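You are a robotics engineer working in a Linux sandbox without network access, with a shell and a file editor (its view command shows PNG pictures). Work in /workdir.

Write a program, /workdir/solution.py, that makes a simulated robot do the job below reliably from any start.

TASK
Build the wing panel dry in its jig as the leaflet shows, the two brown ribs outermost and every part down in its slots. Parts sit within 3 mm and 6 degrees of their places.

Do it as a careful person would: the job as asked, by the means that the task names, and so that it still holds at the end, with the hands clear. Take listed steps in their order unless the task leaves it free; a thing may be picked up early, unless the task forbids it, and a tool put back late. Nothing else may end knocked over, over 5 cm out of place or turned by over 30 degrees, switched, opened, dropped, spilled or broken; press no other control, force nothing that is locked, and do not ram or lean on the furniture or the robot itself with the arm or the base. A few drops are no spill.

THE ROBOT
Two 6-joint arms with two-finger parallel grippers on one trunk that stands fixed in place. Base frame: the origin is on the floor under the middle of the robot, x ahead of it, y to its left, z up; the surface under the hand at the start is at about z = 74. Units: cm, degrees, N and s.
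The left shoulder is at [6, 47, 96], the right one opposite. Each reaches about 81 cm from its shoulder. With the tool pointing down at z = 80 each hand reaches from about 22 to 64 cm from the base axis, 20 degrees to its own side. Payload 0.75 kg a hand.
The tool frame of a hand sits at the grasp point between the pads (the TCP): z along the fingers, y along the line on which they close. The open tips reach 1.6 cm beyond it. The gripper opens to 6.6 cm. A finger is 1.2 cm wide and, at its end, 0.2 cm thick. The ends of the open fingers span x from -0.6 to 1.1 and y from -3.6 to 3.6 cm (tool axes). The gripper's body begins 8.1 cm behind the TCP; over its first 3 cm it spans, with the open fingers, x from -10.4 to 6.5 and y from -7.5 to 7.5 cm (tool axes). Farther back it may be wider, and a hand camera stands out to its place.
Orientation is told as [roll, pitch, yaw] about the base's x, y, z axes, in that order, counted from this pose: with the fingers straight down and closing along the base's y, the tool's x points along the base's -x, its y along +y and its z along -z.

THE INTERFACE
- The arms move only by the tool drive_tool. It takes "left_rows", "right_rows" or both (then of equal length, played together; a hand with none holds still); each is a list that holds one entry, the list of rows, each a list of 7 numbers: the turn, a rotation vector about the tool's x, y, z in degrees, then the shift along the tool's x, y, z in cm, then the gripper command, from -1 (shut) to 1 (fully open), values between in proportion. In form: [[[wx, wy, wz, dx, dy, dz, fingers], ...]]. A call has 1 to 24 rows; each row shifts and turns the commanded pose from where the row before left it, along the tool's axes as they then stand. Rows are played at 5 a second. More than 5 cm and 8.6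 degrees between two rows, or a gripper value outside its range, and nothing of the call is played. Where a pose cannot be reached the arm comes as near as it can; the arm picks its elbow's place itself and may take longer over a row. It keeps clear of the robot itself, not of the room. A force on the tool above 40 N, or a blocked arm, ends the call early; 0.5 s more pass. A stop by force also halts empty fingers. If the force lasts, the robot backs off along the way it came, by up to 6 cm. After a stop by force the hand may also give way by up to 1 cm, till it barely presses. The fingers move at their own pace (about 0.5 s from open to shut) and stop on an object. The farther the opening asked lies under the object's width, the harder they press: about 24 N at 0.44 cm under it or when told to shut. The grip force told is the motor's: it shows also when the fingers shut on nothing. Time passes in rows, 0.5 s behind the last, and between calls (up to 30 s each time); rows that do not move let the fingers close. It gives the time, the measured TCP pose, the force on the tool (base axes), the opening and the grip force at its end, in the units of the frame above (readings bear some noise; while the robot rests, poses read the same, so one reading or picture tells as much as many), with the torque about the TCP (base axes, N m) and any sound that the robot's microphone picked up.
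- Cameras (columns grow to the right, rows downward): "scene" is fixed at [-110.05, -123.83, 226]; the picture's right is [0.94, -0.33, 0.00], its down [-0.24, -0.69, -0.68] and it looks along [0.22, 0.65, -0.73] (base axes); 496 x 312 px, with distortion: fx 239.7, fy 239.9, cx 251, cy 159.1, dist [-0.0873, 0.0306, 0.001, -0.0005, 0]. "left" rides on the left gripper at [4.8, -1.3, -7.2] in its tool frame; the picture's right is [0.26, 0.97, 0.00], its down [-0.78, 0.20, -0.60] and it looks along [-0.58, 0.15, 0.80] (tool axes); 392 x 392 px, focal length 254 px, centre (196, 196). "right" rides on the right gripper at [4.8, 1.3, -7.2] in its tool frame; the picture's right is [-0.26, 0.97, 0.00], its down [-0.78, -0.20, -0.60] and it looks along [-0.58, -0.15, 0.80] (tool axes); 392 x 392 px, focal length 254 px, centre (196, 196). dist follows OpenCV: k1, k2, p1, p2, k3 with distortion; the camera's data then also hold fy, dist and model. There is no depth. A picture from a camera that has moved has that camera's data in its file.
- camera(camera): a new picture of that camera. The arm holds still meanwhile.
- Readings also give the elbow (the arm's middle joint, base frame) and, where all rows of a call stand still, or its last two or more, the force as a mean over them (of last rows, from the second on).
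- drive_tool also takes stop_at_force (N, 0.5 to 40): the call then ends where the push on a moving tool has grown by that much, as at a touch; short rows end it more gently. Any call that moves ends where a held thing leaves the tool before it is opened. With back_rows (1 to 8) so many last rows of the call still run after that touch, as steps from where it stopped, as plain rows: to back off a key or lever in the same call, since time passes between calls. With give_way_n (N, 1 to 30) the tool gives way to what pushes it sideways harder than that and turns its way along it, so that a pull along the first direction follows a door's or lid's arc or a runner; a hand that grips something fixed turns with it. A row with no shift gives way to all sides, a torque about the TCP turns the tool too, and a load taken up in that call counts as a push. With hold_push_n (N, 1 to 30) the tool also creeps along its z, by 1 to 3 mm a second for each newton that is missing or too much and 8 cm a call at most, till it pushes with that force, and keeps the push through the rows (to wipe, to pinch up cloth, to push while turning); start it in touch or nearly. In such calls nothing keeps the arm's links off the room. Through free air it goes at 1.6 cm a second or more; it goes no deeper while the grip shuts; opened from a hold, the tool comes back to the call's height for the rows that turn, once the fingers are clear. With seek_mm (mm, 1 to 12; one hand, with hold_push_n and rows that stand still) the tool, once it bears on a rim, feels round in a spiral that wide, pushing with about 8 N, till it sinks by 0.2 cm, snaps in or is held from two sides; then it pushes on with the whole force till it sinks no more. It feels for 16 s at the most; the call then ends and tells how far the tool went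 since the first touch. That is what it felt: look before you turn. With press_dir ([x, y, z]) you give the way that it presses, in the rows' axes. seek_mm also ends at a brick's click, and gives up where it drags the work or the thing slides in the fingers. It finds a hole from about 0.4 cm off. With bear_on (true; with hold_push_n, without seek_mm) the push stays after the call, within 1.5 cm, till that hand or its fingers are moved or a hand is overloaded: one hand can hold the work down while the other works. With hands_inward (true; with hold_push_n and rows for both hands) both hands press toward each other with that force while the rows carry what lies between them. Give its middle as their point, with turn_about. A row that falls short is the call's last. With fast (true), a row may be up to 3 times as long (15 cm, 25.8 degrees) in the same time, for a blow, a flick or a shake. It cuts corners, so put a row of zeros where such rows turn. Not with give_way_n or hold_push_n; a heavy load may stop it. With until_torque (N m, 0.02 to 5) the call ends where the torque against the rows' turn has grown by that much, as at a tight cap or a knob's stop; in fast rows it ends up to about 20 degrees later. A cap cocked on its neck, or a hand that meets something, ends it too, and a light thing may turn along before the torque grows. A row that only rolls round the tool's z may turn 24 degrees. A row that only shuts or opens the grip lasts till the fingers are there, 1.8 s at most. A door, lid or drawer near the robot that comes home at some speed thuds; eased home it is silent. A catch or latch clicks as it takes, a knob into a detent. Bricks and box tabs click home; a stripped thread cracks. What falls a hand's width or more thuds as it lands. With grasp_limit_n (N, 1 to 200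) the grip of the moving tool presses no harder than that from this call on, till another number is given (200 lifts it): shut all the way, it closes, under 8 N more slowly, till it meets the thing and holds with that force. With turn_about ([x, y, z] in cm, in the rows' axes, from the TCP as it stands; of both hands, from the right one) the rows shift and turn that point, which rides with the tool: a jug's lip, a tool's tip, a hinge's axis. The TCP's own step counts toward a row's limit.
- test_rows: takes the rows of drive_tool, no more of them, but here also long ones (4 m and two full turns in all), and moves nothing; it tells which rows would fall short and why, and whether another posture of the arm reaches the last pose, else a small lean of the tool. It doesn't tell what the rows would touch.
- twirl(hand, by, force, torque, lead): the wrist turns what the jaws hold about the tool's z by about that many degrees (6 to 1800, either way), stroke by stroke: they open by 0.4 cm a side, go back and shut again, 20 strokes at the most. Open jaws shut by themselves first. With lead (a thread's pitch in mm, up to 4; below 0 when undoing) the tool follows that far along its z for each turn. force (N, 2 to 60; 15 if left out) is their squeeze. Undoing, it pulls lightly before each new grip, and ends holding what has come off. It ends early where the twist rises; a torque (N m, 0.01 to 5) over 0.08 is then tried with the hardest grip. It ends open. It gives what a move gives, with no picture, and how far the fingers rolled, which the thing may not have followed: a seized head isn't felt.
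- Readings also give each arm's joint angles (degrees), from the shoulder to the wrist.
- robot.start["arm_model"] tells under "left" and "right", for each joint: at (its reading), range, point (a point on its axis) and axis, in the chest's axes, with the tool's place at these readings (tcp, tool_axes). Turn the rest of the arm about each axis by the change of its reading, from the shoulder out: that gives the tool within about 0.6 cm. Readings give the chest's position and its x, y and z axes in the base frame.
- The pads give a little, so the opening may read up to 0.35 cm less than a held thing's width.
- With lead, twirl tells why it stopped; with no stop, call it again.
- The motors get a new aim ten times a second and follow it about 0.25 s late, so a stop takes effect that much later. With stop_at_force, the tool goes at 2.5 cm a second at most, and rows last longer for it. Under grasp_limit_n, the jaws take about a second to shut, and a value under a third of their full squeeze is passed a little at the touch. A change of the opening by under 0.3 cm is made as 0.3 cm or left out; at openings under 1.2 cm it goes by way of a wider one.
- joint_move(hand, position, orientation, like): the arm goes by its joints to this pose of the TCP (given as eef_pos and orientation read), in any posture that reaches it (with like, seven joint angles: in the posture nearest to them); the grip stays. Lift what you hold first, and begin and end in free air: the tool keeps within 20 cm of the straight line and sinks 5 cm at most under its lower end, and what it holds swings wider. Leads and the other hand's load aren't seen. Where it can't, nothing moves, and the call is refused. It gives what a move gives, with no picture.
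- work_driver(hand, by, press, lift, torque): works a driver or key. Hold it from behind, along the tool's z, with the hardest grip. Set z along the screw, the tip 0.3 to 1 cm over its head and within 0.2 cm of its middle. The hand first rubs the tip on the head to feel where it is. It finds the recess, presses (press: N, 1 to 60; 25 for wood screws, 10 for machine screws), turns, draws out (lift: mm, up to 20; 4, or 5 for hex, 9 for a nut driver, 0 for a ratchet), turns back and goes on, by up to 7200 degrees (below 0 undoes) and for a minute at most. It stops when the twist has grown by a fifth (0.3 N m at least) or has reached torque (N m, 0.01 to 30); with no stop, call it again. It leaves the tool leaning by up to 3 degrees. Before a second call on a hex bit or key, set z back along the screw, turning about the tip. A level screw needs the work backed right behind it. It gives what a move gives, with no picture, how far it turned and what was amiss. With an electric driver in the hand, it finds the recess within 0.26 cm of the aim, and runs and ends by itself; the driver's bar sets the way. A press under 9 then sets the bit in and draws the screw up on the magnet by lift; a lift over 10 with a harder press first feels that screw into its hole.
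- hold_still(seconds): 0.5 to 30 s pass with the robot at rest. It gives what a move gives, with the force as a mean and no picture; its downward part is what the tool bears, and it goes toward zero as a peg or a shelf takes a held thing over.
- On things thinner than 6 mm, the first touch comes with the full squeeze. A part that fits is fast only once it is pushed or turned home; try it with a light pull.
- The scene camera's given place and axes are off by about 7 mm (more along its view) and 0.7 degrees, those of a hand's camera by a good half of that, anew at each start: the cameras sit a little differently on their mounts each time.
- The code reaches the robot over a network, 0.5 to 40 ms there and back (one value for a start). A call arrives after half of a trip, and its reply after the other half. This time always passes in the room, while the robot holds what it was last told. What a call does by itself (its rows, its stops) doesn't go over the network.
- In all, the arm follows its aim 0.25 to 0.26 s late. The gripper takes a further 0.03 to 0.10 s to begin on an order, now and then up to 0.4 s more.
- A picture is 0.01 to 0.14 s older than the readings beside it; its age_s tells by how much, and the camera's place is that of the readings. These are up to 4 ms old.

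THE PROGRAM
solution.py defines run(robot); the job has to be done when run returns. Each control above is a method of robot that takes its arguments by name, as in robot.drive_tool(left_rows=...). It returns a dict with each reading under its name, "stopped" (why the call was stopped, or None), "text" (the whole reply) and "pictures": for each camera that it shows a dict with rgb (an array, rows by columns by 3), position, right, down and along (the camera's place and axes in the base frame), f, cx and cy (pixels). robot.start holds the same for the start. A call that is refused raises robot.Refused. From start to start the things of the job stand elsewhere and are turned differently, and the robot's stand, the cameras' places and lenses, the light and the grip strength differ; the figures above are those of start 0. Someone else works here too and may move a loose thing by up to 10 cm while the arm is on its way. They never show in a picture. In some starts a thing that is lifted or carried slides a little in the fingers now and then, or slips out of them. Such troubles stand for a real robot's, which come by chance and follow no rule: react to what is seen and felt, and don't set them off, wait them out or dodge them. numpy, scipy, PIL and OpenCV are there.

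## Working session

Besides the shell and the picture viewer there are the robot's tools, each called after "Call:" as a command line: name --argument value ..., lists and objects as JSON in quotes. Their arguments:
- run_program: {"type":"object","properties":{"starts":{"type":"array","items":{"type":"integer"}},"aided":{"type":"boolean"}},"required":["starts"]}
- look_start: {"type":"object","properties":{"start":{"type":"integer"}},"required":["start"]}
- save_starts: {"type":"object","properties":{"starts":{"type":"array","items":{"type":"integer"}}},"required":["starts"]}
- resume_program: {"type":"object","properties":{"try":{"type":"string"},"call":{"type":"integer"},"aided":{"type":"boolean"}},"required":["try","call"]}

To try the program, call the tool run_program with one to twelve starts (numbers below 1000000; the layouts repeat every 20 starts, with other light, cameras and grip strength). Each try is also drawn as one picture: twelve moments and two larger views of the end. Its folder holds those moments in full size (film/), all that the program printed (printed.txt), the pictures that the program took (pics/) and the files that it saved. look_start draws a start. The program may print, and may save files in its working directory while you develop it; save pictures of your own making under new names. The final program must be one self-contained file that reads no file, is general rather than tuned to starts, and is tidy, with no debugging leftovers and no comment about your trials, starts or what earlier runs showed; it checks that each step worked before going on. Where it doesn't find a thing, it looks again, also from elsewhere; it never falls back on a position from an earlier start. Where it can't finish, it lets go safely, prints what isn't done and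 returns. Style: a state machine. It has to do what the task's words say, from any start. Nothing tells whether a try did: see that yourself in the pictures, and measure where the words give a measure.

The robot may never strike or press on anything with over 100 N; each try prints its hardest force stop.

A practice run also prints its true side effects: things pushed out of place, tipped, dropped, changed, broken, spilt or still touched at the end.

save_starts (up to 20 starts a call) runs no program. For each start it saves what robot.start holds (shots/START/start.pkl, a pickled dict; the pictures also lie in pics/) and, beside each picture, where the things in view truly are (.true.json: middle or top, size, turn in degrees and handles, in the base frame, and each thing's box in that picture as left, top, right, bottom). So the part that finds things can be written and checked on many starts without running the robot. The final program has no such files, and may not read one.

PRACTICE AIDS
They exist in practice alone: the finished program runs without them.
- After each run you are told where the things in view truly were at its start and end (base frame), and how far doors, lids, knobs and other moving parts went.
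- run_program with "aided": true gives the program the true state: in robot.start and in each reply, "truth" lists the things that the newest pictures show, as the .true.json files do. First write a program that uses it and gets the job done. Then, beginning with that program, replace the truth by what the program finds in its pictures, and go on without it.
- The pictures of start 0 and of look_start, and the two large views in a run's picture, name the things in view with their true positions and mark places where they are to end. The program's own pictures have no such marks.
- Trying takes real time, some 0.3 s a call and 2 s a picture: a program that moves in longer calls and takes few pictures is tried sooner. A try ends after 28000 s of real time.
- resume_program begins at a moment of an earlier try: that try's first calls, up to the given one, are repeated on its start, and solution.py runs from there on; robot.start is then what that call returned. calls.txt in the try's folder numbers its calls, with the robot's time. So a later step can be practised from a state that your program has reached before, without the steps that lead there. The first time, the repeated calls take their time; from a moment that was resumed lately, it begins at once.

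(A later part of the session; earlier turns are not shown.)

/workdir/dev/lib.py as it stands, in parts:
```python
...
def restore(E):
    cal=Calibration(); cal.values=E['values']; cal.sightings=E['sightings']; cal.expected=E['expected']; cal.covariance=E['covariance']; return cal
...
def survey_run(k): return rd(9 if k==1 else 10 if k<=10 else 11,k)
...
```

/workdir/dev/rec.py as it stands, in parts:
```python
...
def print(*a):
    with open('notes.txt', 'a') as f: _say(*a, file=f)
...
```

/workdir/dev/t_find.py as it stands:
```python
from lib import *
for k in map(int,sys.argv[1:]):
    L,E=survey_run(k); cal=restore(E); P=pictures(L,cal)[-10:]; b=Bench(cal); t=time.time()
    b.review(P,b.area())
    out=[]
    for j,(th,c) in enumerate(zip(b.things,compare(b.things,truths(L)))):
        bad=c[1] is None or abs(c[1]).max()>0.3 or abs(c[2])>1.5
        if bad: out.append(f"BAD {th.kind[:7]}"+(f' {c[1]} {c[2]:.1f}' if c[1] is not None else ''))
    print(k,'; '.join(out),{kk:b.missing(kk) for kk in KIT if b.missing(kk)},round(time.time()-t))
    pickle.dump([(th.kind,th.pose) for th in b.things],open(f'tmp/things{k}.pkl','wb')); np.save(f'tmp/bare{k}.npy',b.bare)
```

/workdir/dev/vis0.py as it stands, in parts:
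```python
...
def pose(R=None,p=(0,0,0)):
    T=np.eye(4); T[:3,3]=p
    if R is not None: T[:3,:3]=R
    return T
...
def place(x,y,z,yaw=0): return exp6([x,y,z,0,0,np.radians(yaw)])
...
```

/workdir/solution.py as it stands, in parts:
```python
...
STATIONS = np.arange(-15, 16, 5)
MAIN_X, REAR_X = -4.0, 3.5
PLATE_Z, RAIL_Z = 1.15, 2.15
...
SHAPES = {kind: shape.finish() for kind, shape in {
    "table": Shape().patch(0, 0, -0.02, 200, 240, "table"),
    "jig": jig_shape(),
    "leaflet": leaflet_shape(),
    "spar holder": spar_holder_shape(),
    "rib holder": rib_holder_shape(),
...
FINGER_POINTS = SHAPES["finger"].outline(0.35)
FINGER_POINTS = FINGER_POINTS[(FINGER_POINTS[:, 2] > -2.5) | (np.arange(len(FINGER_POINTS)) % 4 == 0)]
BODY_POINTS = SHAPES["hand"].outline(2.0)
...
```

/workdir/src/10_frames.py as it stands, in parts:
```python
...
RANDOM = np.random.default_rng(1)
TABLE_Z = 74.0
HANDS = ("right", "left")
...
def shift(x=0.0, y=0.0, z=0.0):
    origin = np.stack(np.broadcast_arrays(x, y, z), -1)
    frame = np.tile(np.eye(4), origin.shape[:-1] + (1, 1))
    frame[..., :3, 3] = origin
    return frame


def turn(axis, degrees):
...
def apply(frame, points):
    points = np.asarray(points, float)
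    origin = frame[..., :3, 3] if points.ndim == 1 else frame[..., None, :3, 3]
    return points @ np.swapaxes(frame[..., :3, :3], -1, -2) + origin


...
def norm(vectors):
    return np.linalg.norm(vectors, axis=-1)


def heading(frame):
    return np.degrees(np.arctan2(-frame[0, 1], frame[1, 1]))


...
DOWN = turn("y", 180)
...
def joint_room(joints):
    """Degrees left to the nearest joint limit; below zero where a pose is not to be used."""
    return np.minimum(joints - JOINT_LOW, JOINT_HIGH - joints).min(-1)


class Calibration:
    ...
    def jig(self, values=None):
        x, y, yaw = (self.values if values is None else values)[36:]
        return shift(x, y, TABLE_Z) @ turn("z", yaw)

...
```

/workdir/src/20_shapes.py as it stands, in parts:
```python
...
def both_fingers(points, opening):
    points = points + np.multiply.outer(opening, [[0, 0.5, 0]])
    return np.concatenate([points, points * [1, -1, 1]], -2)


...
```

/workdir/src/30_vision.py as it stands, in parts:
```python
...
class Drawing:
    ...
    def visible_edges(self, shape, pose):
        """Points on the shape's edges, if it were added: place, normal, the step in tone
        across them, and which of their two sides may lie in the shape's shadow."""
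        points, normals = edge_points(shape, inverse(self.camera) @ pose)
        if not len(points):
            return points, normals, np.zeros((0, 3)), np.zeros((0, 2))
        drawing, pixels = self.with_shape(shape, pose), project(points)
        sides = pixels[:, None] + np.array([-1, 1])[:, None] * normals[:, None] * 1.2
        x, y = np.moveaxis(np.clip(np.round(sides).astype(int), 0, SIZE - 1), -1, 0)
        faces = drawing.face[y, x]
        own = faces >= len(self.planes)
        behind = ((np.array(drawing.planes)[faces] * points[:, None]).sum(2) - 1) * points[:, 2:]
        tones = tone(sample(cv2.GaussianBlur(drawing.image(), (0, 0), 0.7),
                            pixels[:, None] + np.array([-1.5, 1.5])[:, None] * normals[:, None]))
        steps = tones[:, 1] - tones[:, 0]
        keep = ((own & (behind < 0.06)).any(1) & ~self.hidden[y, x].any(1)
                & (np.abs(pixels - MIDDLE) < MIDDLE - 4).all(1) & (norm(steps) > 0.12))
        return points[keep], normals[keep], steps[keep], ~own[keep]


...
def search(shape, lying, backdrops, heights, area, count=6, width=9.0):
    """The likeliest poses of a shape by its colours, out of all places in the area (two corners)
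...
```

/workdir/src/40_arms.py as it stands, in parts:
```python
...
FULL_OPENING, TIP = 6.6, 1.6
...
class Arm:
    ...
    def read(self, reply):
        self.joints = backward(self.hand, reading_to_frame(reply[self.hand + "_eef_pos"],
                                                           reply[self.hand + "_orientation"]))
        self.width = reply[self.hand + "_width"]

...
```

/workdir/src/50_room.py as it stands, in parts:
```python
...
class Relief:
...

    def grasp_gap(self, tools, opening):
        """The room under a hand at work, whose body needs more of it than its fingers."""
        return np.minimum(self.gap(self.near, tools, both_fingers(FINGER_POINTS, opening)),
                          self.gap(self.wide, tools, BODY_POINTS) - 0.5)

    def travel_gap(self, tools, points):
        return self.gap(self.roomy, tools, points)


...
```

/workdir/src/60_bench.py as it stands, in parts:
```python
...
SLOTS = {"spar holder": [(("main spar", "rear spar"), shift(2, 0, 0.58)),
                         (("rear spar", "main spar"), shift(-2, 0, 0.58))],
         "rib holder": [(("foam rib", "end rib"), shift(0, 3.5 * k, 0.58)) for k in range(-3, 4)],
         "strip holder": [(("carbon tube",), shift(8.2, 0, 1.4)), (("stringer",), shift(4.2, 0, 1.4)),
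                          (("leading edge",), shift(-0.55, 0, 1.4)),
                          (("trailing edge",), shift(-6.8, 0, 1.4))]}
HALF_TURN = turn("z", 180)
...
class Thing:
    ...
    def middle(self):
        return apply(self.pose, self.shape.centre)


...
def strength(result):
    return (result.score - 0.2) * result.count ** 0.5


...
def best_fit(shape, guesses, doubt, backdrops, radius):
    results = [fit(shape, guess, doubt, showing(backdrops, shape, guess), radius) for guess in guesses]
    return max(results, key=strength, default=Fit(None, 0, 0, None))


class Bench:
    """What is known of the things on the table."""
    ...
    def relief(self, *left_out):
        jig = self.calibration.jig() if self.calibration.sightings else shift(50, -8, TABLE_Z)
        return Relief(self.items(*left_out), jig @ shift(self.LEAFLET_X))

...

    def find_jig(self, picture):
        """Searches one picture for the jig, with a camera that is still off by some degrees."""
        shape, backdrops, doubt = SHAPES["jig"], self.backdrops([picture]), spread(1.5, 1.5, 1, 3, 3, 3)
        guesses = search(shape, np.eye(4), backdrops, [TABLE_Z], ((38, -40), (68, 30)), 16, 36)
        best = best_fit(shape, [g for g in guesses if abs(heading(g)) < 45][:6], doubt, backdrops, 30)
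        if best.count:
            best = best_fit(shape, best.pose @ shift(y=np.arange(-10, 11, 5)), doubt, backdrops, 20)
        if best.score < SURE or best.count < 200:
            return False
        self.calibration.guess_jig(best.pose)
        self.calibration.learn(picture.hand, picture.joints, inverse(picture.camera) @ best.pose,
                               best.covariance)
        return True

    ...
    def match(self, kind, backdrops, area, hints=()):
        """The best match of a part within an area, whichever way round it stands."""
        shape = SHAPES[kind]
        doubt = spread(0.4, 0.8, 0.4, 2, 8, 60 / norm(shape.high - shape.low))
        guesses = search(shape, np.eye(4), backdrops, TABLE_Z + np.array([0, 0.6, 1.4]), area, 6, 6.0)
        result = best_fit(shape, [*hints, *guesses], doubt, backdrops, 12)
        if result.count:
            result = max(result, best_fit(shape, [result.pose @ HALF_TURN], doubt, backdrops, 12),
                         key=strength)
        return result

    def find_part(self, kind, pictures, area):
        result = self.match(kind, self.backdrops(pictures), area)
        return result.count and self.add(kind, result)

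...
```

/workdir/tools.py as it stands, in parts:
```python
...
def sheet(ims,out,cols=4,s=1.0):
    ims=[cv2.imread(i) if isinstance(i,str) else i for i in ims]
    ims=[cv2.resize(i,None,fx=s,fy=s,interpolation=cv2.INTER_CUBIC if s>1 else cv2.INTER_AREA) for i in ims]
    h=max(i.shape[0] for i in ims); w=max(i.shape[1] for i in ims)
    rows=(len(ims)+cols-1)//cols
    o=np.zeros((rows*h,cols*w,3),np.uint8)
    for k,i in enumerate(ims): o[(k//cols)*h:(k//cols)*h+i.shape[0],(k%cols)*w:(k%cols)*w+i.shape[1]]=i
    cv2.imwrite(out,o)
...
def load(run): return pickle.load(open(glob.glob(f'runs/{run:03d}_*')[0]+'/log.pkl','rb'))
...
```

View /workdir/tmp/a.png

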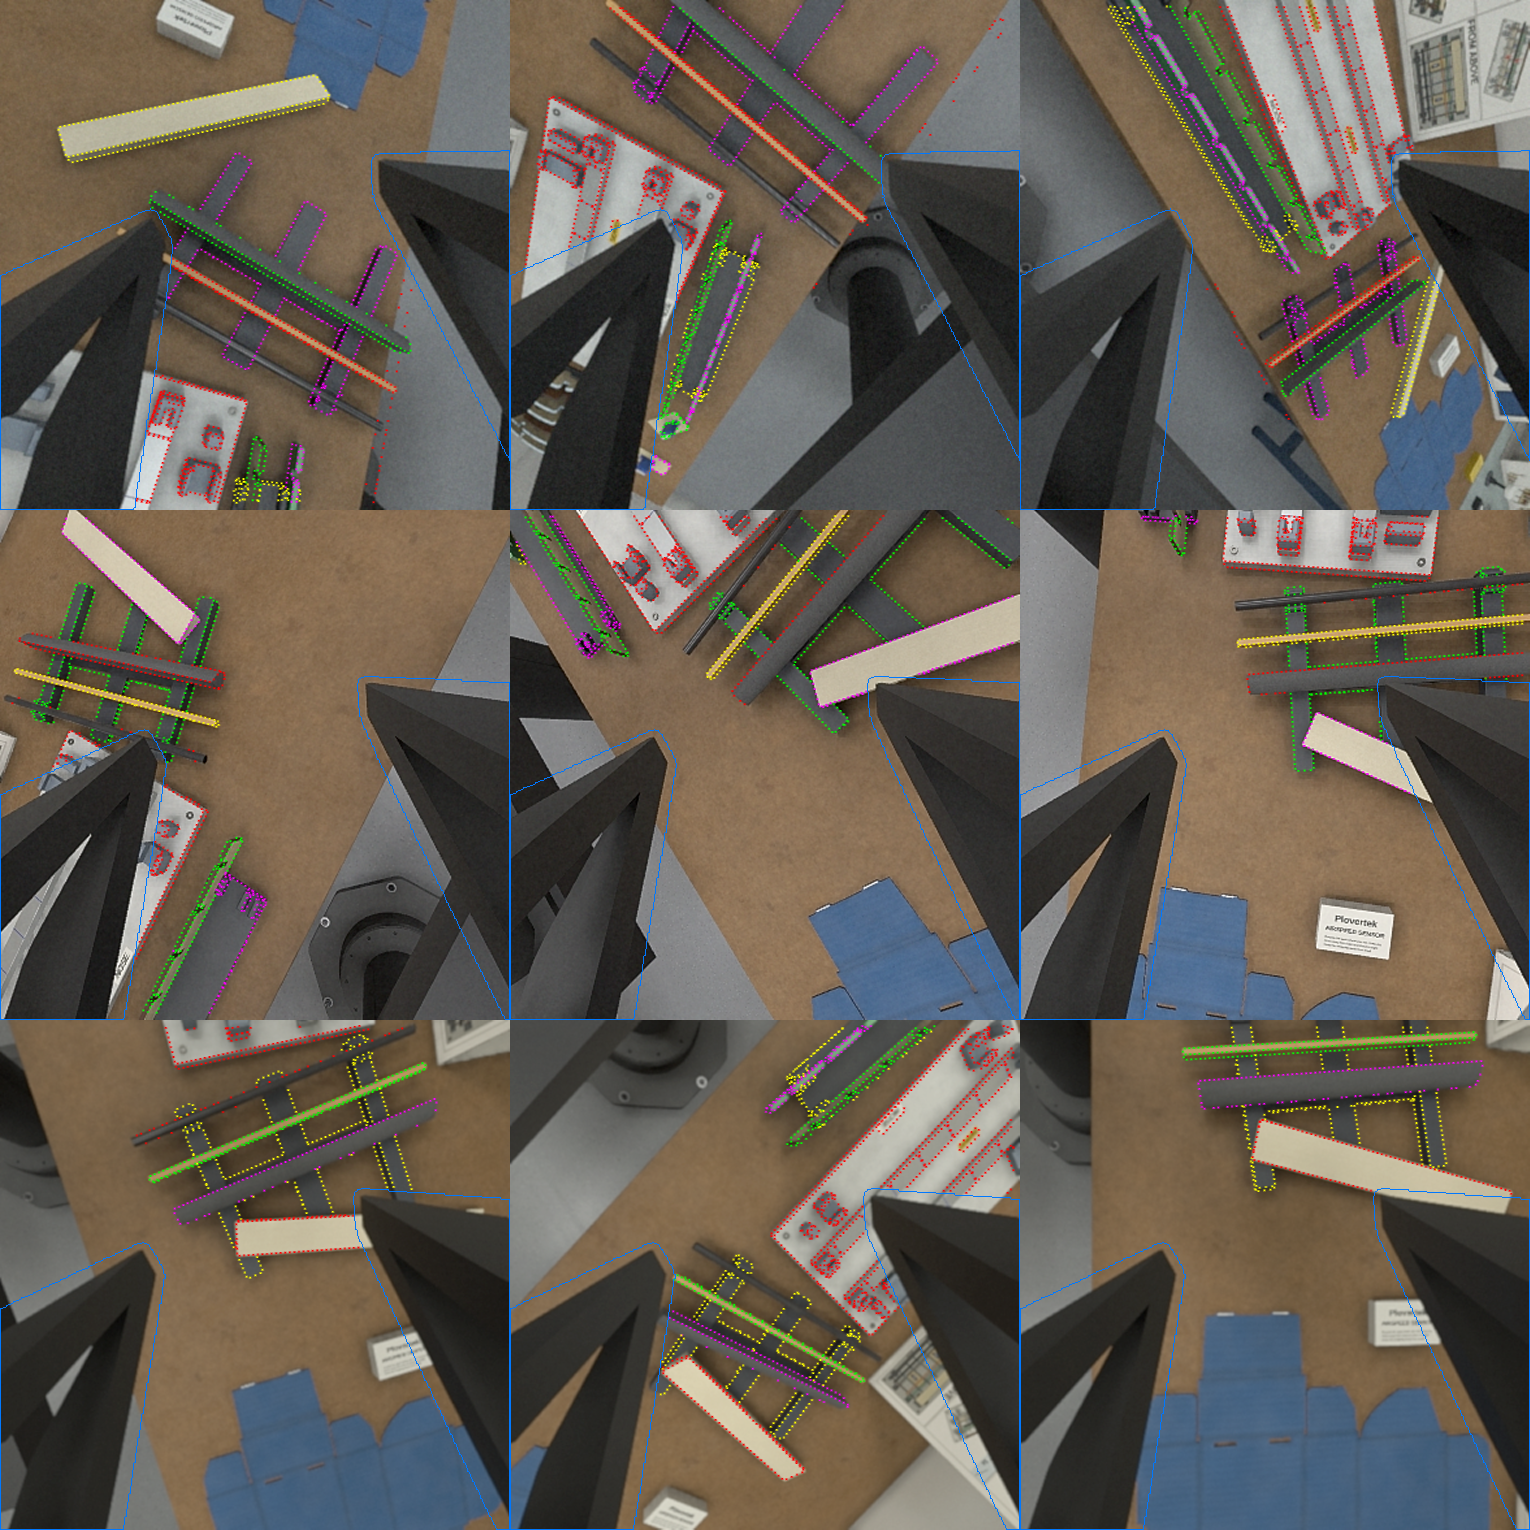

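```bash
cd /workdir && python3 - <<'E'
p='src/30_vision.py'; s=open(p).read()
s=s.replace("keep = ((own & (behind < 0.06)).any(1) & ~self.hidden","keep = (own.any(1) & (behind < 0.06).any(1) & ~self.hidden")
open(p,'w').write(s)
p='src/60_bench.py'; s=open(p).read()
s=s.replace('''        guesses = search(shape, np.eye(4), backdrops, TABLE_Z + np.array([0, 0.6, 1.4]), area, 6, 6.0)
        result = best_fit(shape, [*hints, *guesses], doubt, backdrops, 12)
        if result.count:
            result = max(result, best_fit(shape, [result.pose @ HALF_TURN], doubt, backdrops, 12),
                         key=strength)
        return result
''','''        guesses = search(shape, np.eye(4), backdrops, TABLE_Z + np.array([0, 0.6, 1.4]), area, 6, 6.0)
        result = best_fit(shape, [*hints, *guesses], doubt, backdrops, 12)
        if not result.count:
            return result
        unrolled = result.pose @ turn("y", np.degrees(np.arcsin(result.pose[2, 0])))
        results = [best_fit(shape, [guess], doubt, backdrops, 12)
                   for guess in (unrolled, unrolled @ HALF_TURN)]
        return max([result, *results],
                   key=lambda result: strength(result) * result.pose[2, 2] ** 4 if result.count else 0)
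''')
open(p,'w').write(s)
E
cat > src/70_plan.py <<'E'


# ---------------------------------------------------------------- planning

def seats(x, ys, z=0.0):
    return [shift(x, y, RAIL_Z + z) for y in ys]


# The leaflet's steps: which part goes where in the jig, and its way in, as
# points (toward the tail, above the seat) at which the hand is brought to rest.
Step = namedtuple("Step", "kind seats way_in")
STEPS = [Step("main spar", seats(MAIN_X, [0]), [(0, 1.8), (0, 0.9)]),
         Step("rear spar", seats(REAR_X, [0]), [(0, 1.8), (0, 0.9)]),
         Step("end rib", seats(-1.0, STATIONS[[0, -1]]), [(0, 3.15), (0, 1.7), (0, 0.7)]),
         Step("foam rib", seats(-1.0, STATIONS[1:-1]), [(0, 3.15), (0, 1.7), (0, 0.7)]),
         Step("servo mount", seats(-0.25, [-7.5, 7.5]), [(0.15, 3.3), (0.12, 2.1), (0, 1.3)]),
         Step("carbon tube", seats(-6.09, [0], 1.66), [(0, 1.35)]),
         Step("stringer", seats(1.47, [0], 1.57), [(0, 1.1)]),
         Step("leading edge", seats(-8.6, [0]), [(-0.15, 2.6), (-0.08, 1.45), (0, 0.7)]),
         Step("trailing edge", seats(7.63, [0]), [(0.12, 1.55), (0.03, 0.95)])]
REVERSIBLE = ("main spar", "rear spar", "carbon tube", "stringer")
BAYS = STATIONS[:-1] + 2.5
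Grasps = namedtuple("Grasps", "frames widths costs")


def pinches(across, width, spots):
    """Grasps that close along the part's x or y, with the fingertips at (along, height) spots."""
    along, height, lean, flip = np.array([(*spot, lean, flip) for spot in spots
                                          for lean in (0, -15, 15, -30, 30, -42, 42)
                                          for flip in (0, 180)]).T
    frames = (across @ shift(along, 0, height + 0.3 * np.abs(np.sin(np.radians(lean))))
              @ turn("y", lean) @ turn("z", flip) @ DOWN @ shift(-0.36, 0, -TIP))
    return Grasps(frames, np.full(len(lean), width), (lean / 40) ** 2 + (along / 9) ** 2)


def joined(*families):
    return Grasps(*map(np.concatenate, zip(*families)))


def strip_pinches(width, height):
    return pinches(turn("z", 90), width, [(y, height) for y in BAYS])


RIB_GRASPS = pinches(np.eye(4), 0.6, [(1.35, 1.0), (-1.9, 1.0)])
GRASPS = {"main spar": strip_pinches(0.5, 1.3), "rear spar": strip_pinches(0.5, 0.55),
          "end rib": RIB_GRASPS, "foam rib": RIB_GRASPS,
          "servo mount": joined(pinches(np.eye(4), 1.18, [(-1.0, 1.1)]),
                                pinches(shift(-1.0) @ turn("z", 90), 2.34, [(0, 1.1)])),
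          "carbon tube": strip_pinches(1.0, 0.15), "stringer": strip_pinches(0.6, 0.05),
          "leading edge": strip_pinches(1.8, 0.55), "trailing edge": strip_pinches(3.8, -0.1)}
PLAY, HOVER = 0.9, 4.0


def effort(arm, tools, widths, relief):
    """How hard it is to work with the hand at these frames; infinite where it cannot."""
    cost = np.full(tools.shape[:-2], np.inf)
    joints = arm.solve(tools)
    usable = joint_room(joints) > 0
    joints, tools, widths = joints[usable], tools[usable], np.broadcast_to(widths, cost.shape)[usable]
    above = arm.solve(shift(z=HOVER) @ tools)
    room = np.minimum(joint_room(joints), joint_room(above))
    gap = np.concatenate([relief.grasp_gap(tools[k:k + 2000], widths[k:k + 2000] + PLAY)
                          for k in range(0, len(tools) + 1, 2000)])
    cost[usable] = np.where((room > 0) & (gap > -0.12) & (np.abs(above - joints).max(1) < 35),
                            2 * np.exp(-np.abs(room) / 6) + (joints[:, 3] / 90) ** 2
                            + 2 * np.exp(-np.abs(gap + 0.12) / 0.2), np.inf)
    return cost


def resting_places(thing, relief, bare):
    """Poses between the two arms in which a part would stand on a flat, free surface."""
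    x, y, yaw = np.meshgrid(np.arange(26, 50, 1.0), np.arange(-30, 31, 2.0), np.arange(0, 360, 15))
    poses = shift(x.ravel(), y.ravel()) @ turn("z", yaw.ravel())
    low, high = thing.shape.low[:2] - 0.5, thing.shape.high[:2] + 0.5
    x, y = np.meshgrid(*(np.linspace(a, b, int(b - a) + 2) for a, b in zip(low, high)))
    footprint = apply(poses, np.c_[x.ravel(), y.ravel(), np.zeros(x.size)])
    heights = relief.under(relief.wide, footprint).max(1)
    under = relief.under(relief.exact, footprint)
    firm = np.where(heights > TABLE_Z + 0.01, (under > heights[:, None] - 0.01).all(1),
                    (relief.under(bare, footprint) > 0).all(1))
    poses[:, 2, 3] = heights
    poses = poses[firm & (heights < TABLE_Z + PLATE_Z + 0.01)]
    return poses[RANDOM.permutation(len(poses))[:500]]


class Plan:
    """The cheapest way of a part to one of the free seats, if need be by way of a resting place."""

    REGRASP, EASY = 5.0, 7.0

    def __init__(self, thing, free_seats, arms, bench):
        self.thing, self.relief = thing, bench.relief(thing)
        grasps = GRASPS[thing.kind]
        self.seats, self.targets, self.ahead = [], np.zeros((0, 4, 4)), np.zeros(0)
        for seat in free_seats:
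            for way in (np.eye(4), HALF_TURN)[:1 + (thing.kind in REVERSIBLE)]:
                for roll in (0, 7, 14, 21)[:4 if thing.kind == "trailing edge" else 1]:
                    self.offer([bench.calibration.jig() @ seat @ tipped(roll) @ way], [roll / 3], seat)

        def efforts(poses):
            return np.array([effort(arm, poses[:, None] @ grasps.frames, grasps.widths, self.relief)
                             for arm in arms]) + grasps.costs / 2

        picking, putting = efforts(thing.pose[None])[:, 0], efforts(self.targets)
        holding = (putting + self.ahead[:, None]).min(1)
        if (picking + holding).min() > self.EASY:
            places = resting_places(thing, self.relief, bench.bare)
            resting = efforts(places)
            for _ in range(2):
                ahead = (resting + holding[:, None]).min((0, 2), initial=np.inf) + self.REGRASP
                holding = np.minimum(holding, (resting + ahead[:, None]).min(1, initial=np.inf))
            self.offer(places, ahead, None)
        total = picking + holding
        hand, k = np.unravel_index(total.argmin(), total.shape)
        self.cost, self.arm = total[hand, k], arms[hand]
        self.grasp, self.width = grasps.frames[k], grasps.widths[k]

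    def offer(self, targets, ahead, seat):
        self.targets, self.ahead = np.r_[self.targets, targets], np.r_[self.ahead, ahead]
        self.seats += [seat] * len(targets)

    def destination(self, grasp):
        """Where best to put the part, held like this: its pose, and its seat if it is one."""
        total = effort(self.arm, self.targets @ grasp, self.width, self.relief) + self.ahead
        k = total.argmin()
        return (self.targets[k], self.seats[k]) if np.isfinite(total[k]) else (None, None)


def tipped(roll):
    """A trailing edge with its thin side raised, which lets the hand reach farther."""
    corner = SHAPES["trailing edge"].low[0]
    return shift(corner + roll / 70) @ turn("y", -roll) @ shift(-corner) if roll else np.eye(4)
E
cat > dev/t_plan.py <<'E'
from lib import *
class FakeArm:
    def __init__(s,hand,cal): s.hand=hand; s.calibration=cal
    def solve(s,t): return s.calibration.joints(s.hand,t)
for k in map(int,sys.argv[1:]):
    L,E=survey_run(k); cal=restore(E); b=Bench(cal); t=time.time(); arms=[FakeArm(h,cal) for h in HANDS]
    b.things=[Thing(a,c) for a,c in pickle.load(open(f'tmp/things{k}.pkl','rb'))]; b.bare=np.load(f'tmp/bare{k}.npy'); out=[]
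    for step in STEPS:
        free=list(step.seats); out.append('| '+step.kind[:4])
        while free:
            loose=[x for x in b.things if x.kind==step.kind and x.seat is None]
            if not loose: out.append('MISSING'); break
            th=min(loose,key=lambda x:x.middle[1])
            for _ in range(4):
                p=Plan(th,free,arms,b)
                if not np.isfinite(p.cost): out.append('NOPLAN'); seat=free[0]; th.pose=cal.jig()@seat; break
                T,seat=p.destination(p.grasp); th.pose=T; roll=np.degrees(np.arcsin(T[2,0]))
                out.append(f"{p.arm.hand[0]}{p.cost:.0f}"+('>' if seat is None else '')+(f'roll{roll:.0f}' if abs(roll)>2 else ''))
                if seat is not None: break
            else: out.append('LOOP'); seat=free[0]
            th.seat=seat; free=[s for s in free if s is not seat]
    print(k,cal.jig()[:2,3].round(),' '.join(out).replace('> ','>'),round(time.time()-t))
E
dev/par dev/t_find.py 4 8 14 18 1 2; python3 -c "
import sys; sys.path.insert(0,'dev')
from lib import *; print(len(FINGER_POINTS),len(BODY_POINTS))"; timeout 400 dev/par dev/t_plan.py 0 1 2 3
```

```text
4 BAD trailin [-8.72 -0.5  -0.18] 0.9 {} 34
14  {} 45
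1  {} 41
8  {'rib holder': 1, 'end rib': 2} 61
18  {} 40
2  {} 40
104 118
0 [57.  1.] | main l1 | rear l9>l4 | end  l1 l6>r0 | foam l1 l1 l6>r1 l7>r2 l9>l3 | serv l2 NOPLAN | carb r2 | stri r11>l4 | lead NOPLAN | trai NOPLAN 4
2 [51. -4.] | main r0 | rear r1 | end  l0 l5>r0 | foam l1 l2 l5>r0 l5>r0 l6>r1 | serv l2 l6>r1 | carb r0 | stri r1 | lead NOPLAN | trai r20>r10roll14 4
1 [ 51. -18.] | main r0 | rear r0 | end  l6>r0 l6>r1 | foam l6>r0 l6>r0 l5>r0 l5>r0 l6>r0 | serv r2 l6>r1 | carb r0 | stri r0 | lead NOPLAN | trai r1 4
3 [ 56. -13.] | main r0 | rear r1 | end  l3 l5>r0 | foam l6>r0 l6>r0 l6>r0 l6>r1 l7>r2 | serv l6>r1 l8>r3 | carb r0 | stri r1 | lead NOPLAN | trai r5roll7 4
```

```bash
cd /workdir && python3 - <<'E'
p='src/70_plan.py'; s=open(p).read()
s=s.replace("PLAY, HOVER = 0.9, 4.0","PICK_PLAY, PUT_PLAY, HOVER = 1.1, 0.2, 4.0")
s=s.replace("def effort(arm, tools, widths, relief):","def effort(arm, tools, openings, relief):").replace('''    joints, tools, widths = joints[usable], tools[usable], np.broadcast_to(widths, cost.shape)[usable]
''','''    joints, tools = joints[usable], tools[usable]
    openings = np.broadcast_to(openings, cost.shape)[usable]
''').replace("widths[k:k + 2000] + PLAY","openings[k:k + 2000]")
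s=s.replace('''        def efforts(poses):
            return np.array([effort(arm, poses[:, None] @ grasps.frames, grasps.widths, self.relief)
                             for arm in arms]) + grasps.costs / 2

        picking, putting = efforts(thing.pose[None])[:, 0], efforts(self.targets)
''','''        def efforts(poses, play):
            return np.array([effort(arm, poses[:, None] @ grasps.frames, grasps.widths + play, self.relief)
                             for arm in arms]) + grasps.costs / 2

        picking, putting = efforts(thing.pose[None], PICK_PLAY)[:, 0], efforts(self.targets, PUT_PLAY)
''').replace("resting = efforts(places)","resting = efforts(places, PICK_PLAY)").replace("self.targets @ grasp, self.width, self.relief","self.targets @ grasp, self.width + PUT_PLAY, self.relief")
open(p,'w').write(s)
E
cat > tmp/v.py <<'E'
import sys; sys.path.insert(0,'dev')
from lib import *
out=[]
for k in map(int,sys.argv[1:]):
    L,E=survey_run(k); cal=restore(E); b=Bench(cal)
    b.things=[Thing(a,c) for a,c in pickle.load(open(f'tmp/things{k}.pkl','rb'))]; bare=np.load(f'tmp/bare{k}.npy'); r=b.relief()
    im=np.repeat(np.clip((r.exact-74)*60+40,0,255)[...,None],3,2).astype(np.uint8); im[(bare>0)&(r.exact<74.01),1]=140; im[(bare<0)&(r.exact<74.01),2]=140
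    out.append(im[75:400,120:800][::-1,::-1].copy())
sheet(out,'tmp/a.png',2,1.0)
E
python3 tmp/v.py 0 2 8 10;  timeout 400 dev/par dev/t_plan.py
```

```text
0 [57.  1.] | main l1 | rear l9>l4 | end  l1 l6>r0 | foam l1 l1 l6>r1 l7>r2 l9>l3 | serv l1 l7>r2 | carb r1 | stri r11>l4 | lead r12>l3 | trai NOPLAN 4
2 [51. -4.] | main r0 | rear r1 | end  l0 l5>r0 | foam l1 l2 l5>r0 l5>r0 l6>r1 | serv l1 l5>r0 | carb r0 | stri r1 | lead NOPLAN | trai r19>r9roll14 4
4 [51. -4.] | main r0 | rear r2 | end  l0 l5>r0 | foam l1 l2 l5>r0 l6>r0 l6>r1 | serv l1 l6>r0 | carb r0 | stri r1 | lead r1 | trai r9roll14 3
6 [ 51. -18.] | main r0 | rear r0 | end  l6>r0 l6>r1 | foam l7>r0 l6>r0 l6>r0 l6>r0 l6>r0 | serv l5>r0 l5>r0 | carb r0 | stri r0 | lead r1 | trai NOPLAN 4
8 [56. -8.] | main r0 | rear r2 | end  MISSING | foam l3 l6>r0 l6>r0 l6>r1 l7>r2 | serv r4 NOPLAN | carb r0 | stri r1 | lead r2 | trai r9roll14 3
10 [51.  1.] | main l0 | rear l2 | end  l0 l5>r0 | foam l0 l1 l2 l5>r0 l6>r1 | serv l0 l6>r0 | carb r0 | stri r1 | lead r2 | trai r8roll14 2
12 [56. -3.] | main r1 | rear r3 | end  l0 l5>r0 | foam l1 l4 l6>r0 l6>r1 l7>r2 | serv l3 l6>r1 | carb r1 | stri r2 | lead r1 | trai NOPLAN 2
14 [52. -8.] | main r0 | rear r1 | end  l1 l5>r0 | foam l2 l5>r0 l5>r0 l6>r0 l6>r1 | serv l3 l5>r0 | carb r0 | stri r0 | lead r2 | trai NOPLAN 3
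16 [51. -3.] | main r0 | rear r1 | end  l0 l5>r0 | foam l0 l1 l5 l5>r0 l6>r0 | serv l1 l6>r1 | carb r0 | stri r1 | lead r1 | trai NOPLAN 3
18 [51. -3.] | main r0 | rear r2 | end  l0 l5>r0 | foam l1 l2 l5>r0 l6>r0 l6>r1 | serv l1 l7>r1 | carb r0 | stri r1 | lead r1 | trai r5roll7 2
1 [ 51. -18.] | main r0 | rear r0 | end  l6>r0 l6>r1 | foam l6>r0 l6>r0 l5>r0 l5>r0 l6>r0 | serv r1 l5>r0 | carb r0 | stri r0 | lead NOPLAN | trai r1 4
3 [ 56. -13.] | main r0 | rear r1 | end  l3 l5>r0 | foam l6>r0 l6>r0 l6>r0 l6>r1 l7>r2 | serv l5>r0 l7>r2 | carb r0 | stri r1 | lead NOPLAN | trai r5roll7 4
5 [51. -3.] | main r0 | rear r2 | end  l0 l5>r0 | foam l1 l2 l6>r0 l6>r1 l6>r1 | serv l1 l6>r0 | carb r0 | stri r1 | lead r1 | trai r5roll7 2
7 [51. -4.] | main r0 | rear r2 | end  l0 l5>r0 | foam l1 l2 l6>r0 l6>r0 l6>r1 | serv l1 l5>r0 | carb r0 | stri r1 | lead r2 | trai r5roll7 2
9 [52. -3.] | main r0 | rear r1 | end  l5>r0 l0 | foam l6>r0 l1 l1 l6>r0 l6>r1 | serv l1 l5>r0 | carb r0 | stri r1 | lead r1 | trai r5roll7 2
11 [ 52. -13.] | main r0 | rear r1 | end  l6>r0 l2 | foam l7>r0 l6>r0 l6>r0 l6>r0 l7>r1 | serv l5>r0 l6>r1 | carb r0 | stri r0 | lead r2 | trai r4 3
13 [ 52. -18.] | main r0 | rear r0 | end  l6>r0 l6>r1 | foam l6>r0 l6>r0 l6>r0 l6>r0 l6>r0 | serv l5>r0 l5>r0 | carb r0 | stri r0 | lead NOPLAN | trai r1 4
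15 [52. -4.] | main r0 | rear r1 | end  l0 l5>r0 | foam l1 l2 l5>r0 l6>r0 l6>r1 | serv l1 l6>r0 | carb r0 | stri r1 | lead r2 | trai r5roll7 3
17 [56. -9.] | main r0 | rear r2 | end  l2 l6>r0 | foam l4 l6>r0 l6>r1 l7>r1 l8>r2 | serv l6>r1 NOPLAN | carb r0 | stri r2 | lead r2 | trai r9roll21 4
19 [56. -9.] | main r0 | rear r2 | end  l2 l6>r0 | foam l4 l6>r0 l6>r1 l6>r1 l7>r2 | serv l6>r0 NOPLAN | carb r0 | stri r1 | lead r2 | trai r7roll14 4
```

View /workdir/tmp/a.png

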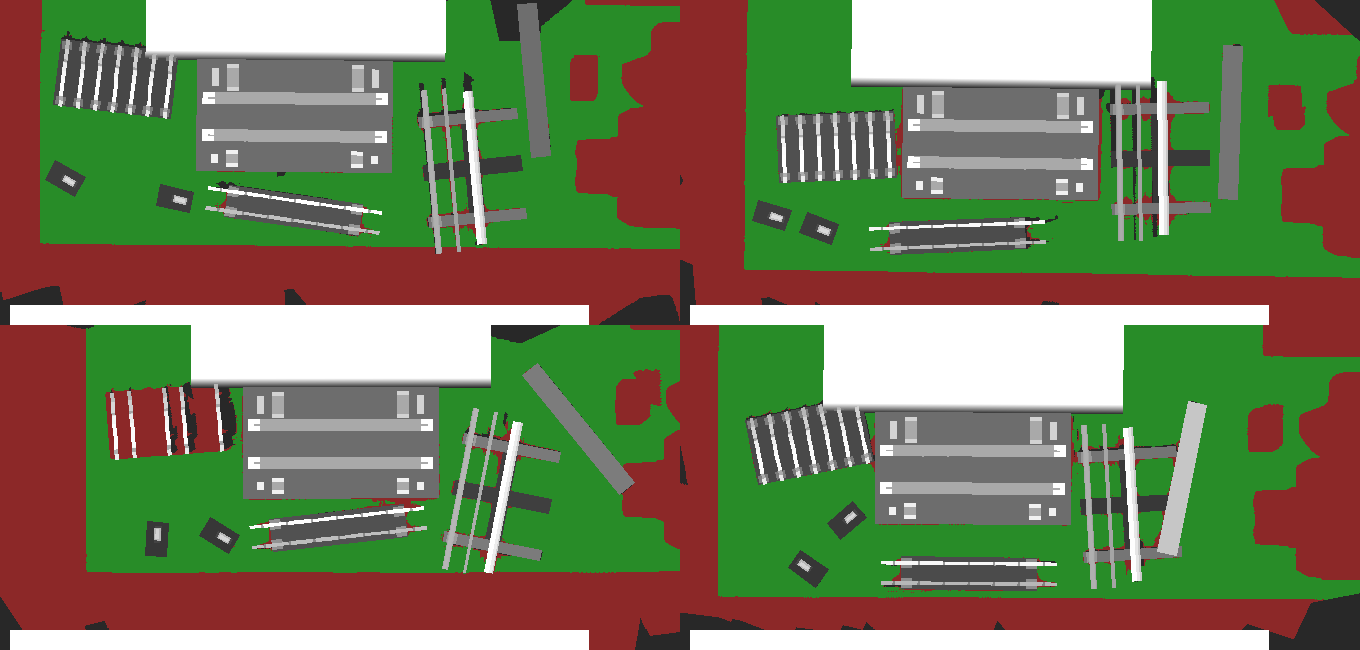

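```bash
cd /workdir && cat > tmp/v5.py <<'E'
import sys; sys.path.insert(0,'dev')
from lib import *
def setup(k,kind):
    L,E=survey_run(k); cal=restore(E); b=Bench(cal)
    b.things=[Thing(a,c) for a,c in pickle.load(open(f'tmp/things{k}.pkl','rb'))]
    for step in STEPS:
        if step.kind==kind: break
        for th,s in zip([x for x in b.things if x.kind==step.kind],step.seats): th.pose=cal.jig()@s
    return cal,b,step
def why(cal,b,th,pose,play,tag):
    G=GRASPS[th.kind]; r=b.relief(th)
    for h in HANDS:
        T=pose@G.frames; q=cal.joints(h,T); room=np.minimum(joint_room(q),joint_room(cal.joints(h,shift(z=4)@T)))
        g1=r.gap(r.near,T,both_fingers(FINGER_POINTS,G.widths+play)); g2=r.gap(r.wide,T,BODY_POINTS)-0.5
        ok=room>0
        if ok.any():
            j=np.flatnonzero(ok)[np.minimum(g1,g2)[ok].argmax()]; print('  ',tag,h,'reach',ok.sum(),'best gaps',g1[j].round(2),g2[j].round(2),'room',room[j].round(),'lean',np.degrees(np.arccos(-T[j,2,2])).round(),'free',(np.minimum(g1,g2)>-0.12).sum())
        else: print('  ',tag,h,'no reach',room.max().round())
for k,kind in [(1,'leading edge'),(2,'leading edge'),(0,'trailing edge'),(6,'trailing edge'),(12,'trailing edge'),(14,'trailing edge'),(16,'trailing edge'),(17,'servo mount')]:
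    cal,b,step=setup(k,kind); th=[x for x in b.things if x.kind==kind][0]; print(k,kind,th.pose[:3,3],th.pose[2,:3],round(heading(th.pose)))
    why(cal,b,th,th.pose,PICK_PLAY,'pick')
    why(cal,b,th,cal.jig()@step.seats[-1]@(tipped(21) if kind=='trailing edge' else np.eye(4)),PUT_PLAY,'put')
E
python3 tmp/v5.py | grep -v "pick left no"
```

```text
1 leading edge [ 47.59 -66.06  73.99] [ 0. -0.  1.] -86
   pick right reach 72 best gaps 0.55 6.39 room 26.0 lean 0.0 free 84
   put right reach 75 best gaps -0.13 5.99 room 37.0 lean 0.0 free 0
   put left reach 10 best gaps -0.71 5.43 room 4.0 lean 15.0 free 0
2 leading edge [ 48.21 -36.75  75.24] [-0.  0.  1.] 91
   pick right reach 51 best gaps 1.81 8.56 room 11.0 lean 0.0 free 65
   put right reach 54 best gaps -0.13 5.99 room 17.0 lean 0.0 free 0
   put left reach 30 best gaps -0.13 3.92 room 20.0 lean 15.0 free 0
0 trailing edge [ 63.86 -46.91  73.79] [-0.01  0.01  1.  ] 95
   pick right reach 22 best gaps -0.25 7.88 room 29.0 lean 0.0 free 0
   put right reach 6 best gaps -0.75 2.39 room 2.0 lean 26.0 free 8
   put left reach 10 best gaps -0.64 2.39 room 6.0 lean 26.0 free 8
6 trailing edge [ 64.07 -62.03  74.01] [0.04 0.   1.  ] -83
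   pick right reach 42 best gaps -0.2 7.91 room 10.0 lean 2.0 free 0
   put right reach 61 best gaps 0.31 2.83 room 20.0 lean 21.0 free 8
   put left no reach -13.0
12 trailing edge [ 52.9  -47.67  74.16] [0. 0. 1.] -91
   pick right reach 21 best gaps 0.11 8.18 room 2.0 lean 0.0 free 76
   put right reach 18 best gaps -0.24 2.39 room 5.0 lean 26.0 free 8
   put left reach 5 best gaps -0.89 2.84 room 1.0 lean 26.0 free 8
14 trailing edge [ 66.42 -49.63  74.77] [0.02 0.04 1.  ] 72
   pick right reach 38 best gaps 1.15 8.09 room 26.0 lean 3.0 free 84
   put right reach 39 best gaps 0.31 2.83 room 15.0 lean 21.0 free 8
   put left reach 8 best gaps -0.85 2.51 room 8.0 lean 36.0 free 8
16 trailing edge [ 57.95 -52.52  73.91] [0.02 0.   1.  ] -92
   pick right reach 23 best gaps -0.24 7.85 room 14.0 lean 1.0 free 0
   put right reach 28 best gaps 0.31 2.83 room 8.0 lean 21.0 free 8
   put left reach 18 best gaps -0.24 2.39 room 5.0 lean 26.0 free 8
17 servo mount [39.43 20.44 73.9 ] [-0.01 -0.02  1.  ] 55
   pick right no reach -12.0
   pick left reach 18 best gaps 0.99 9.13 room 34.0 lean 1.0 free 27
   put right reach 4 best gaps -0.65 3.71 room 4.0 lean 42.0 free 15
   put left no reach -2.0
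```

```bash
cd /workdir && python3 - <<'E'
p='src/70_plan.py'; s=open(p).read()
a=s.index('def pinches('); b=s.index('PICK_PLAY, PUT_PLAY')
s=s[:a]+'''def pinches(across, width, spots, cost=0.0):
    """Grasps that close along the y of the frame across, with the fingertips at (x, z) spots."""
    along, height, lean, flip = np.array([(*spot, lean, flip) for spot in spots
                                          for lean in (0, -12, 12, -24, 24, -33, 33, -42, 42)
                                          for flip in (0, 180)]).T
    frames = (across @ shift(along, 0, height + 0.4 * np.abs(np.sin(np.radians(lean))))
              @ turn("y", lean) @ turn("z", flip) @ DOWN @ shift(-0.36, 0, -TIP))
    return Grasps(frames, np.full(len(lean), width), cost + (lean / 40) ** 2 + (along / 9) ** 2)


def joined(*families):
    return Grasps(*map(np.concatenate, zip(*families)))


def strip_pinches(width, height, base=np.eye(4), cost=0.0):
    return pinches(base @ turn("z", 90), width,
                   [(y + aside, height) for y in BAYS for aside in (0, -1.2, 1.2)], cost)


RIB_GRASPS = joined(pinches(np.eye(4), 0.6, [(1.35, 1.0), (-1.9, 1.0)]),
                    pinches(np.eye(4), 0.6, [(1.35, 1.6), (-1.9, 1.7)], 0.5))
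GRASPS = {"main spar": strip_pinches(0.5, 1.3), "rear spar": strip_pinches(0.5, 0.55),
          "end rib": RIB_GRASPS, "foam rib": RIB_GRASPS,
          "servo mount": joined(pinches(np.eye(4), 1.18, [(-1.0, 1.1)]),
                                pinches(np.eye(4), 1.18, [(-1.0, 1.6), (-0.5, 1.6)], 0.5),
                                pinches(shift(-1.0) @ turn("z", 90), 2.34, [(0, 1.3)], 0.5)),
          "carbon tube": strip_pinches(1.0, 0.15), "stringer": strip_pinches(0.6, 0.05),
          "leading edge": strip_pinches(1.8, 0.55),
          "trailing edge": joined(strip_pinches(3.8, 0.0), *(
              strip_pinches(3.8, -0.1, shift(1.9) @ turn("y", -roll) @ shift(-1.85), roll / 8)
              for roll in (8, 15)))}
'''+s[b:]
a=s.index('    gap = np.concatenate([relief'); b=s.index('def resting_places')
s=s[:a]+'''    gap, margin = np.concatenate([relief.grasp_gaps(tools[k:k + 2000], openings[k:k + 2000])
                                  for k in range(0, len(tools) + 1, 2000)], 1)
    cost[usable] = np.where((room > 0) & (gap > -0.1) & (np.abs(above - joints).max(1) < 35),
                            2 * np.exp(-np.abs(room) / 6) + (joints[:, 3] / 90) ** 2
                            + np.clip(0.3 - margin, 0, 1) * 2, np.inf)
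    return cost


'''+s[b:]
s=s.replace('''        picking, putting = efforts(thing.pose[None], PICK_PLAY)[:, 0], efforts(self.targets, PUT_PLAY)
''','''        sunk = TABLE_Z - apply(thing.pose, thing.shape.vertices)[:, 2].min()
        picking = efforts(shift(z=[max(0, sunk)]) @ thing.pose, PICK_PLAY)[:, 0]
        putting = efforts(self.targets, PUT_PLAY)
''')
s=s.replace('''            places = resting_places(thing, self.relief, bench.bare)
''','''            places = np.concatenate([resting_places(thing, self.relief, bench.bare),
                                     bench.free_slots(thing)])
''').replace("shift(corner + roll / 70)","shift(corner + roll / 47)")
open(p,'w').write(s)
p='src/50_room.py'; s=open(p).read()
a=s.index('    def grasp_gap('); b=s.index('    def travel_gap')
s=s[:a]+'''    def grasp_gaps(self, tools, openings):
        """The room under a hand at work: as it is, and were its fingers a little off."""
        fingers = both_fingers(FINGER_POINTS, openings)
        body = self.gap(self.wide, tools, BODY_POINTS) - 0.5
        return np.minimum(body, [self.gap(heights, tools, fingers) for heights in (self.exact, self.near)])

'''+s[b:]
open(p,'w').write(s)
p='src/60_bench.py'; s=open(p).read()
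s=s.replace('''    def find_jig(''','''    def free_slots(self, part):
        """The poses, either way round, that a part would have in its empty places in the holders."""
        poses = [holder.pose @ slot for holder in self.things
                 for kinds, slot in SLOTS.get(holder.kind, ()) if part.kind == kinds[0]]
        poses = [pose for pose in poses if all(norm(thing.middle - apply(pose, part.shape.centre)) > 2.5
                                               for thing in self.things
                                               if thing is not part and thing.kind not in SLOTS)]
        return np.reshape([(pose, pose @ HALF_TURN) for pose in poses], (-1, 4, 4))

    def find_jig(''')
open(p,'w').write(s)
p='dev/t_plan.py'; s=open(p).read()
s=s.replace("""(f'roll{roll:.0f}' if abs(roll)>2 else ''))""","""(f'roll{roll:.0f}' if abs(roll)>2 else '')+(f'g{abs(np.degrees(np.arcsin(p.grasp[0,2]))):.0f}' if step.kind=='trailing edge' else ''))""")
open(p,'w').write(s)
E
timeout 570 dev/par dev/t_plan.py | sed 's/| foam.*| serv/| serv/'
```

```text
0 [57.  1.] | main l1 | rear l5 | end  l1 l6>r0 | serv l1 l6>r1 | carb r1 | stri r7 | lead r2 | trai NOPLAN 7
2 [51. -4.] | main r0 | rear r1 | end  l0 l5>r0 | serv l1 l5>r0 | carb r0 | stri r1 | lead r1 | trai r8roll14g0 7
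4 [51. -4.] | main r0 | rear r1 | end  l0 l5>r0 | serv l1 l6>r0 | carb r0 | stri r1 | lead r1 | trai r4g8 7
6 [ 51. -18.] | main r0 | rear r0 | end  l4 l5>r0 | serv l5>r0 l5>r0 | carb r0 | stri r0 | lead r1 | trai r1g0 10
8 [56. -8.] | main r0 | rear r2 | end  MISSING | serv r2 l9>r3 | carb r0 | stri r1 | lead r1 | trai r6roll7g0 6
10 [51.  1.] | main l0 | rear l2 | end  l0 l5>r0 | serv l0 l6>r0 | carb r0 | stri r2 | lead r1 | trai r7roll7g0 4
12 [56. -3.] | main r1 | rear r3 | end  l1 l5>r0 | serv l2 l6>r1 | carb r0 | stri r3 | lead r1 | trai r10roll21g0 4
14 [52. -8.] | main r0 | rear r1 | end  l1 l5>r0 | serv l2 l5>r0 | carb r0 | stri r0 | lead r1 | trai r8>g0 r2g0 7
16 [51. -3.] | main r0 | rear r1 | end  l0 l5>r0 | serv l1 l6>r1 | carb r0 | stri r1 | lead r1 | trai r5roll7g0 7
18 [51. -3.] | main r0 | rear r1 | end  l0 l5>r0 | serv l1 l6>r0 | carb r0 | stri r1 | lead r1 | trai r4g7 8
1 [ 51. -18.] | main r0 | rear r0 | end  l4 l5>r0 | serv r1 l5>r0 | carb r0 | stri r0 | lead r1 | trai r1g0 8
3 [ 56. -13.] | main r0 | rear r1 | end  l3 l5>r0 | serv l6>r0 l6>r1 | carb r0 | stri r1 | lead r1 | trai r4roll7g0 10
5 [51. -3.] | main r0 | rear r1 | end  l0 l5>r0 | serv l1 l5>r0 | carb r0 | stri r1 | lead r1 | trai r5roll7g0 7
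7 [51. -4.] | main r0 | rear r1 | end  l0 l5>r0 | serv l1 l5>r0 | carb r0 | stri r1 | lead r1 | trai r3g8 7
9 [52. -3.] | main r0 | rear r1 | end  l5>r0 l0 | serv l1 l5>r0 | carb r0 | stri r1 | lead r1 | trai r3g7 6
11 [ 52. -13.] | main r0 | rear r0 | end  l6>r0 l2 | serv l5>r0 l6>r1 | carb r0 | stri r0 | lead r1 | trai r2g0 12
13 [ 52. -18.] | main r0 | rear r0 | end  l6>r0 l6>r1 | serv r2 l5>r0 | carb r0 | stri r0 | lead r1 | trai r1g0 14
15 [52. -4.] | main r0 | rear r1 | end  l0 l5>r0 | serv l1 l5>r0 | carb r0 | stri r1 | lead r1 | trai r5roll7g0 8
17 [56. -9.] | main r0 | rear r2 | end  l2 l6>r0 | serv l5>r0 l8>r3 | carb r0 | stri r2 | lead r1 | trai r7roll7g8 10
19 [56. -9.] | main r0 | rear r2 | end  l2 l6>r0 | serv l6>r0 l8>r3 | carb r0 | stri r1 | lead r1 | trai r6roll7g8 10
```

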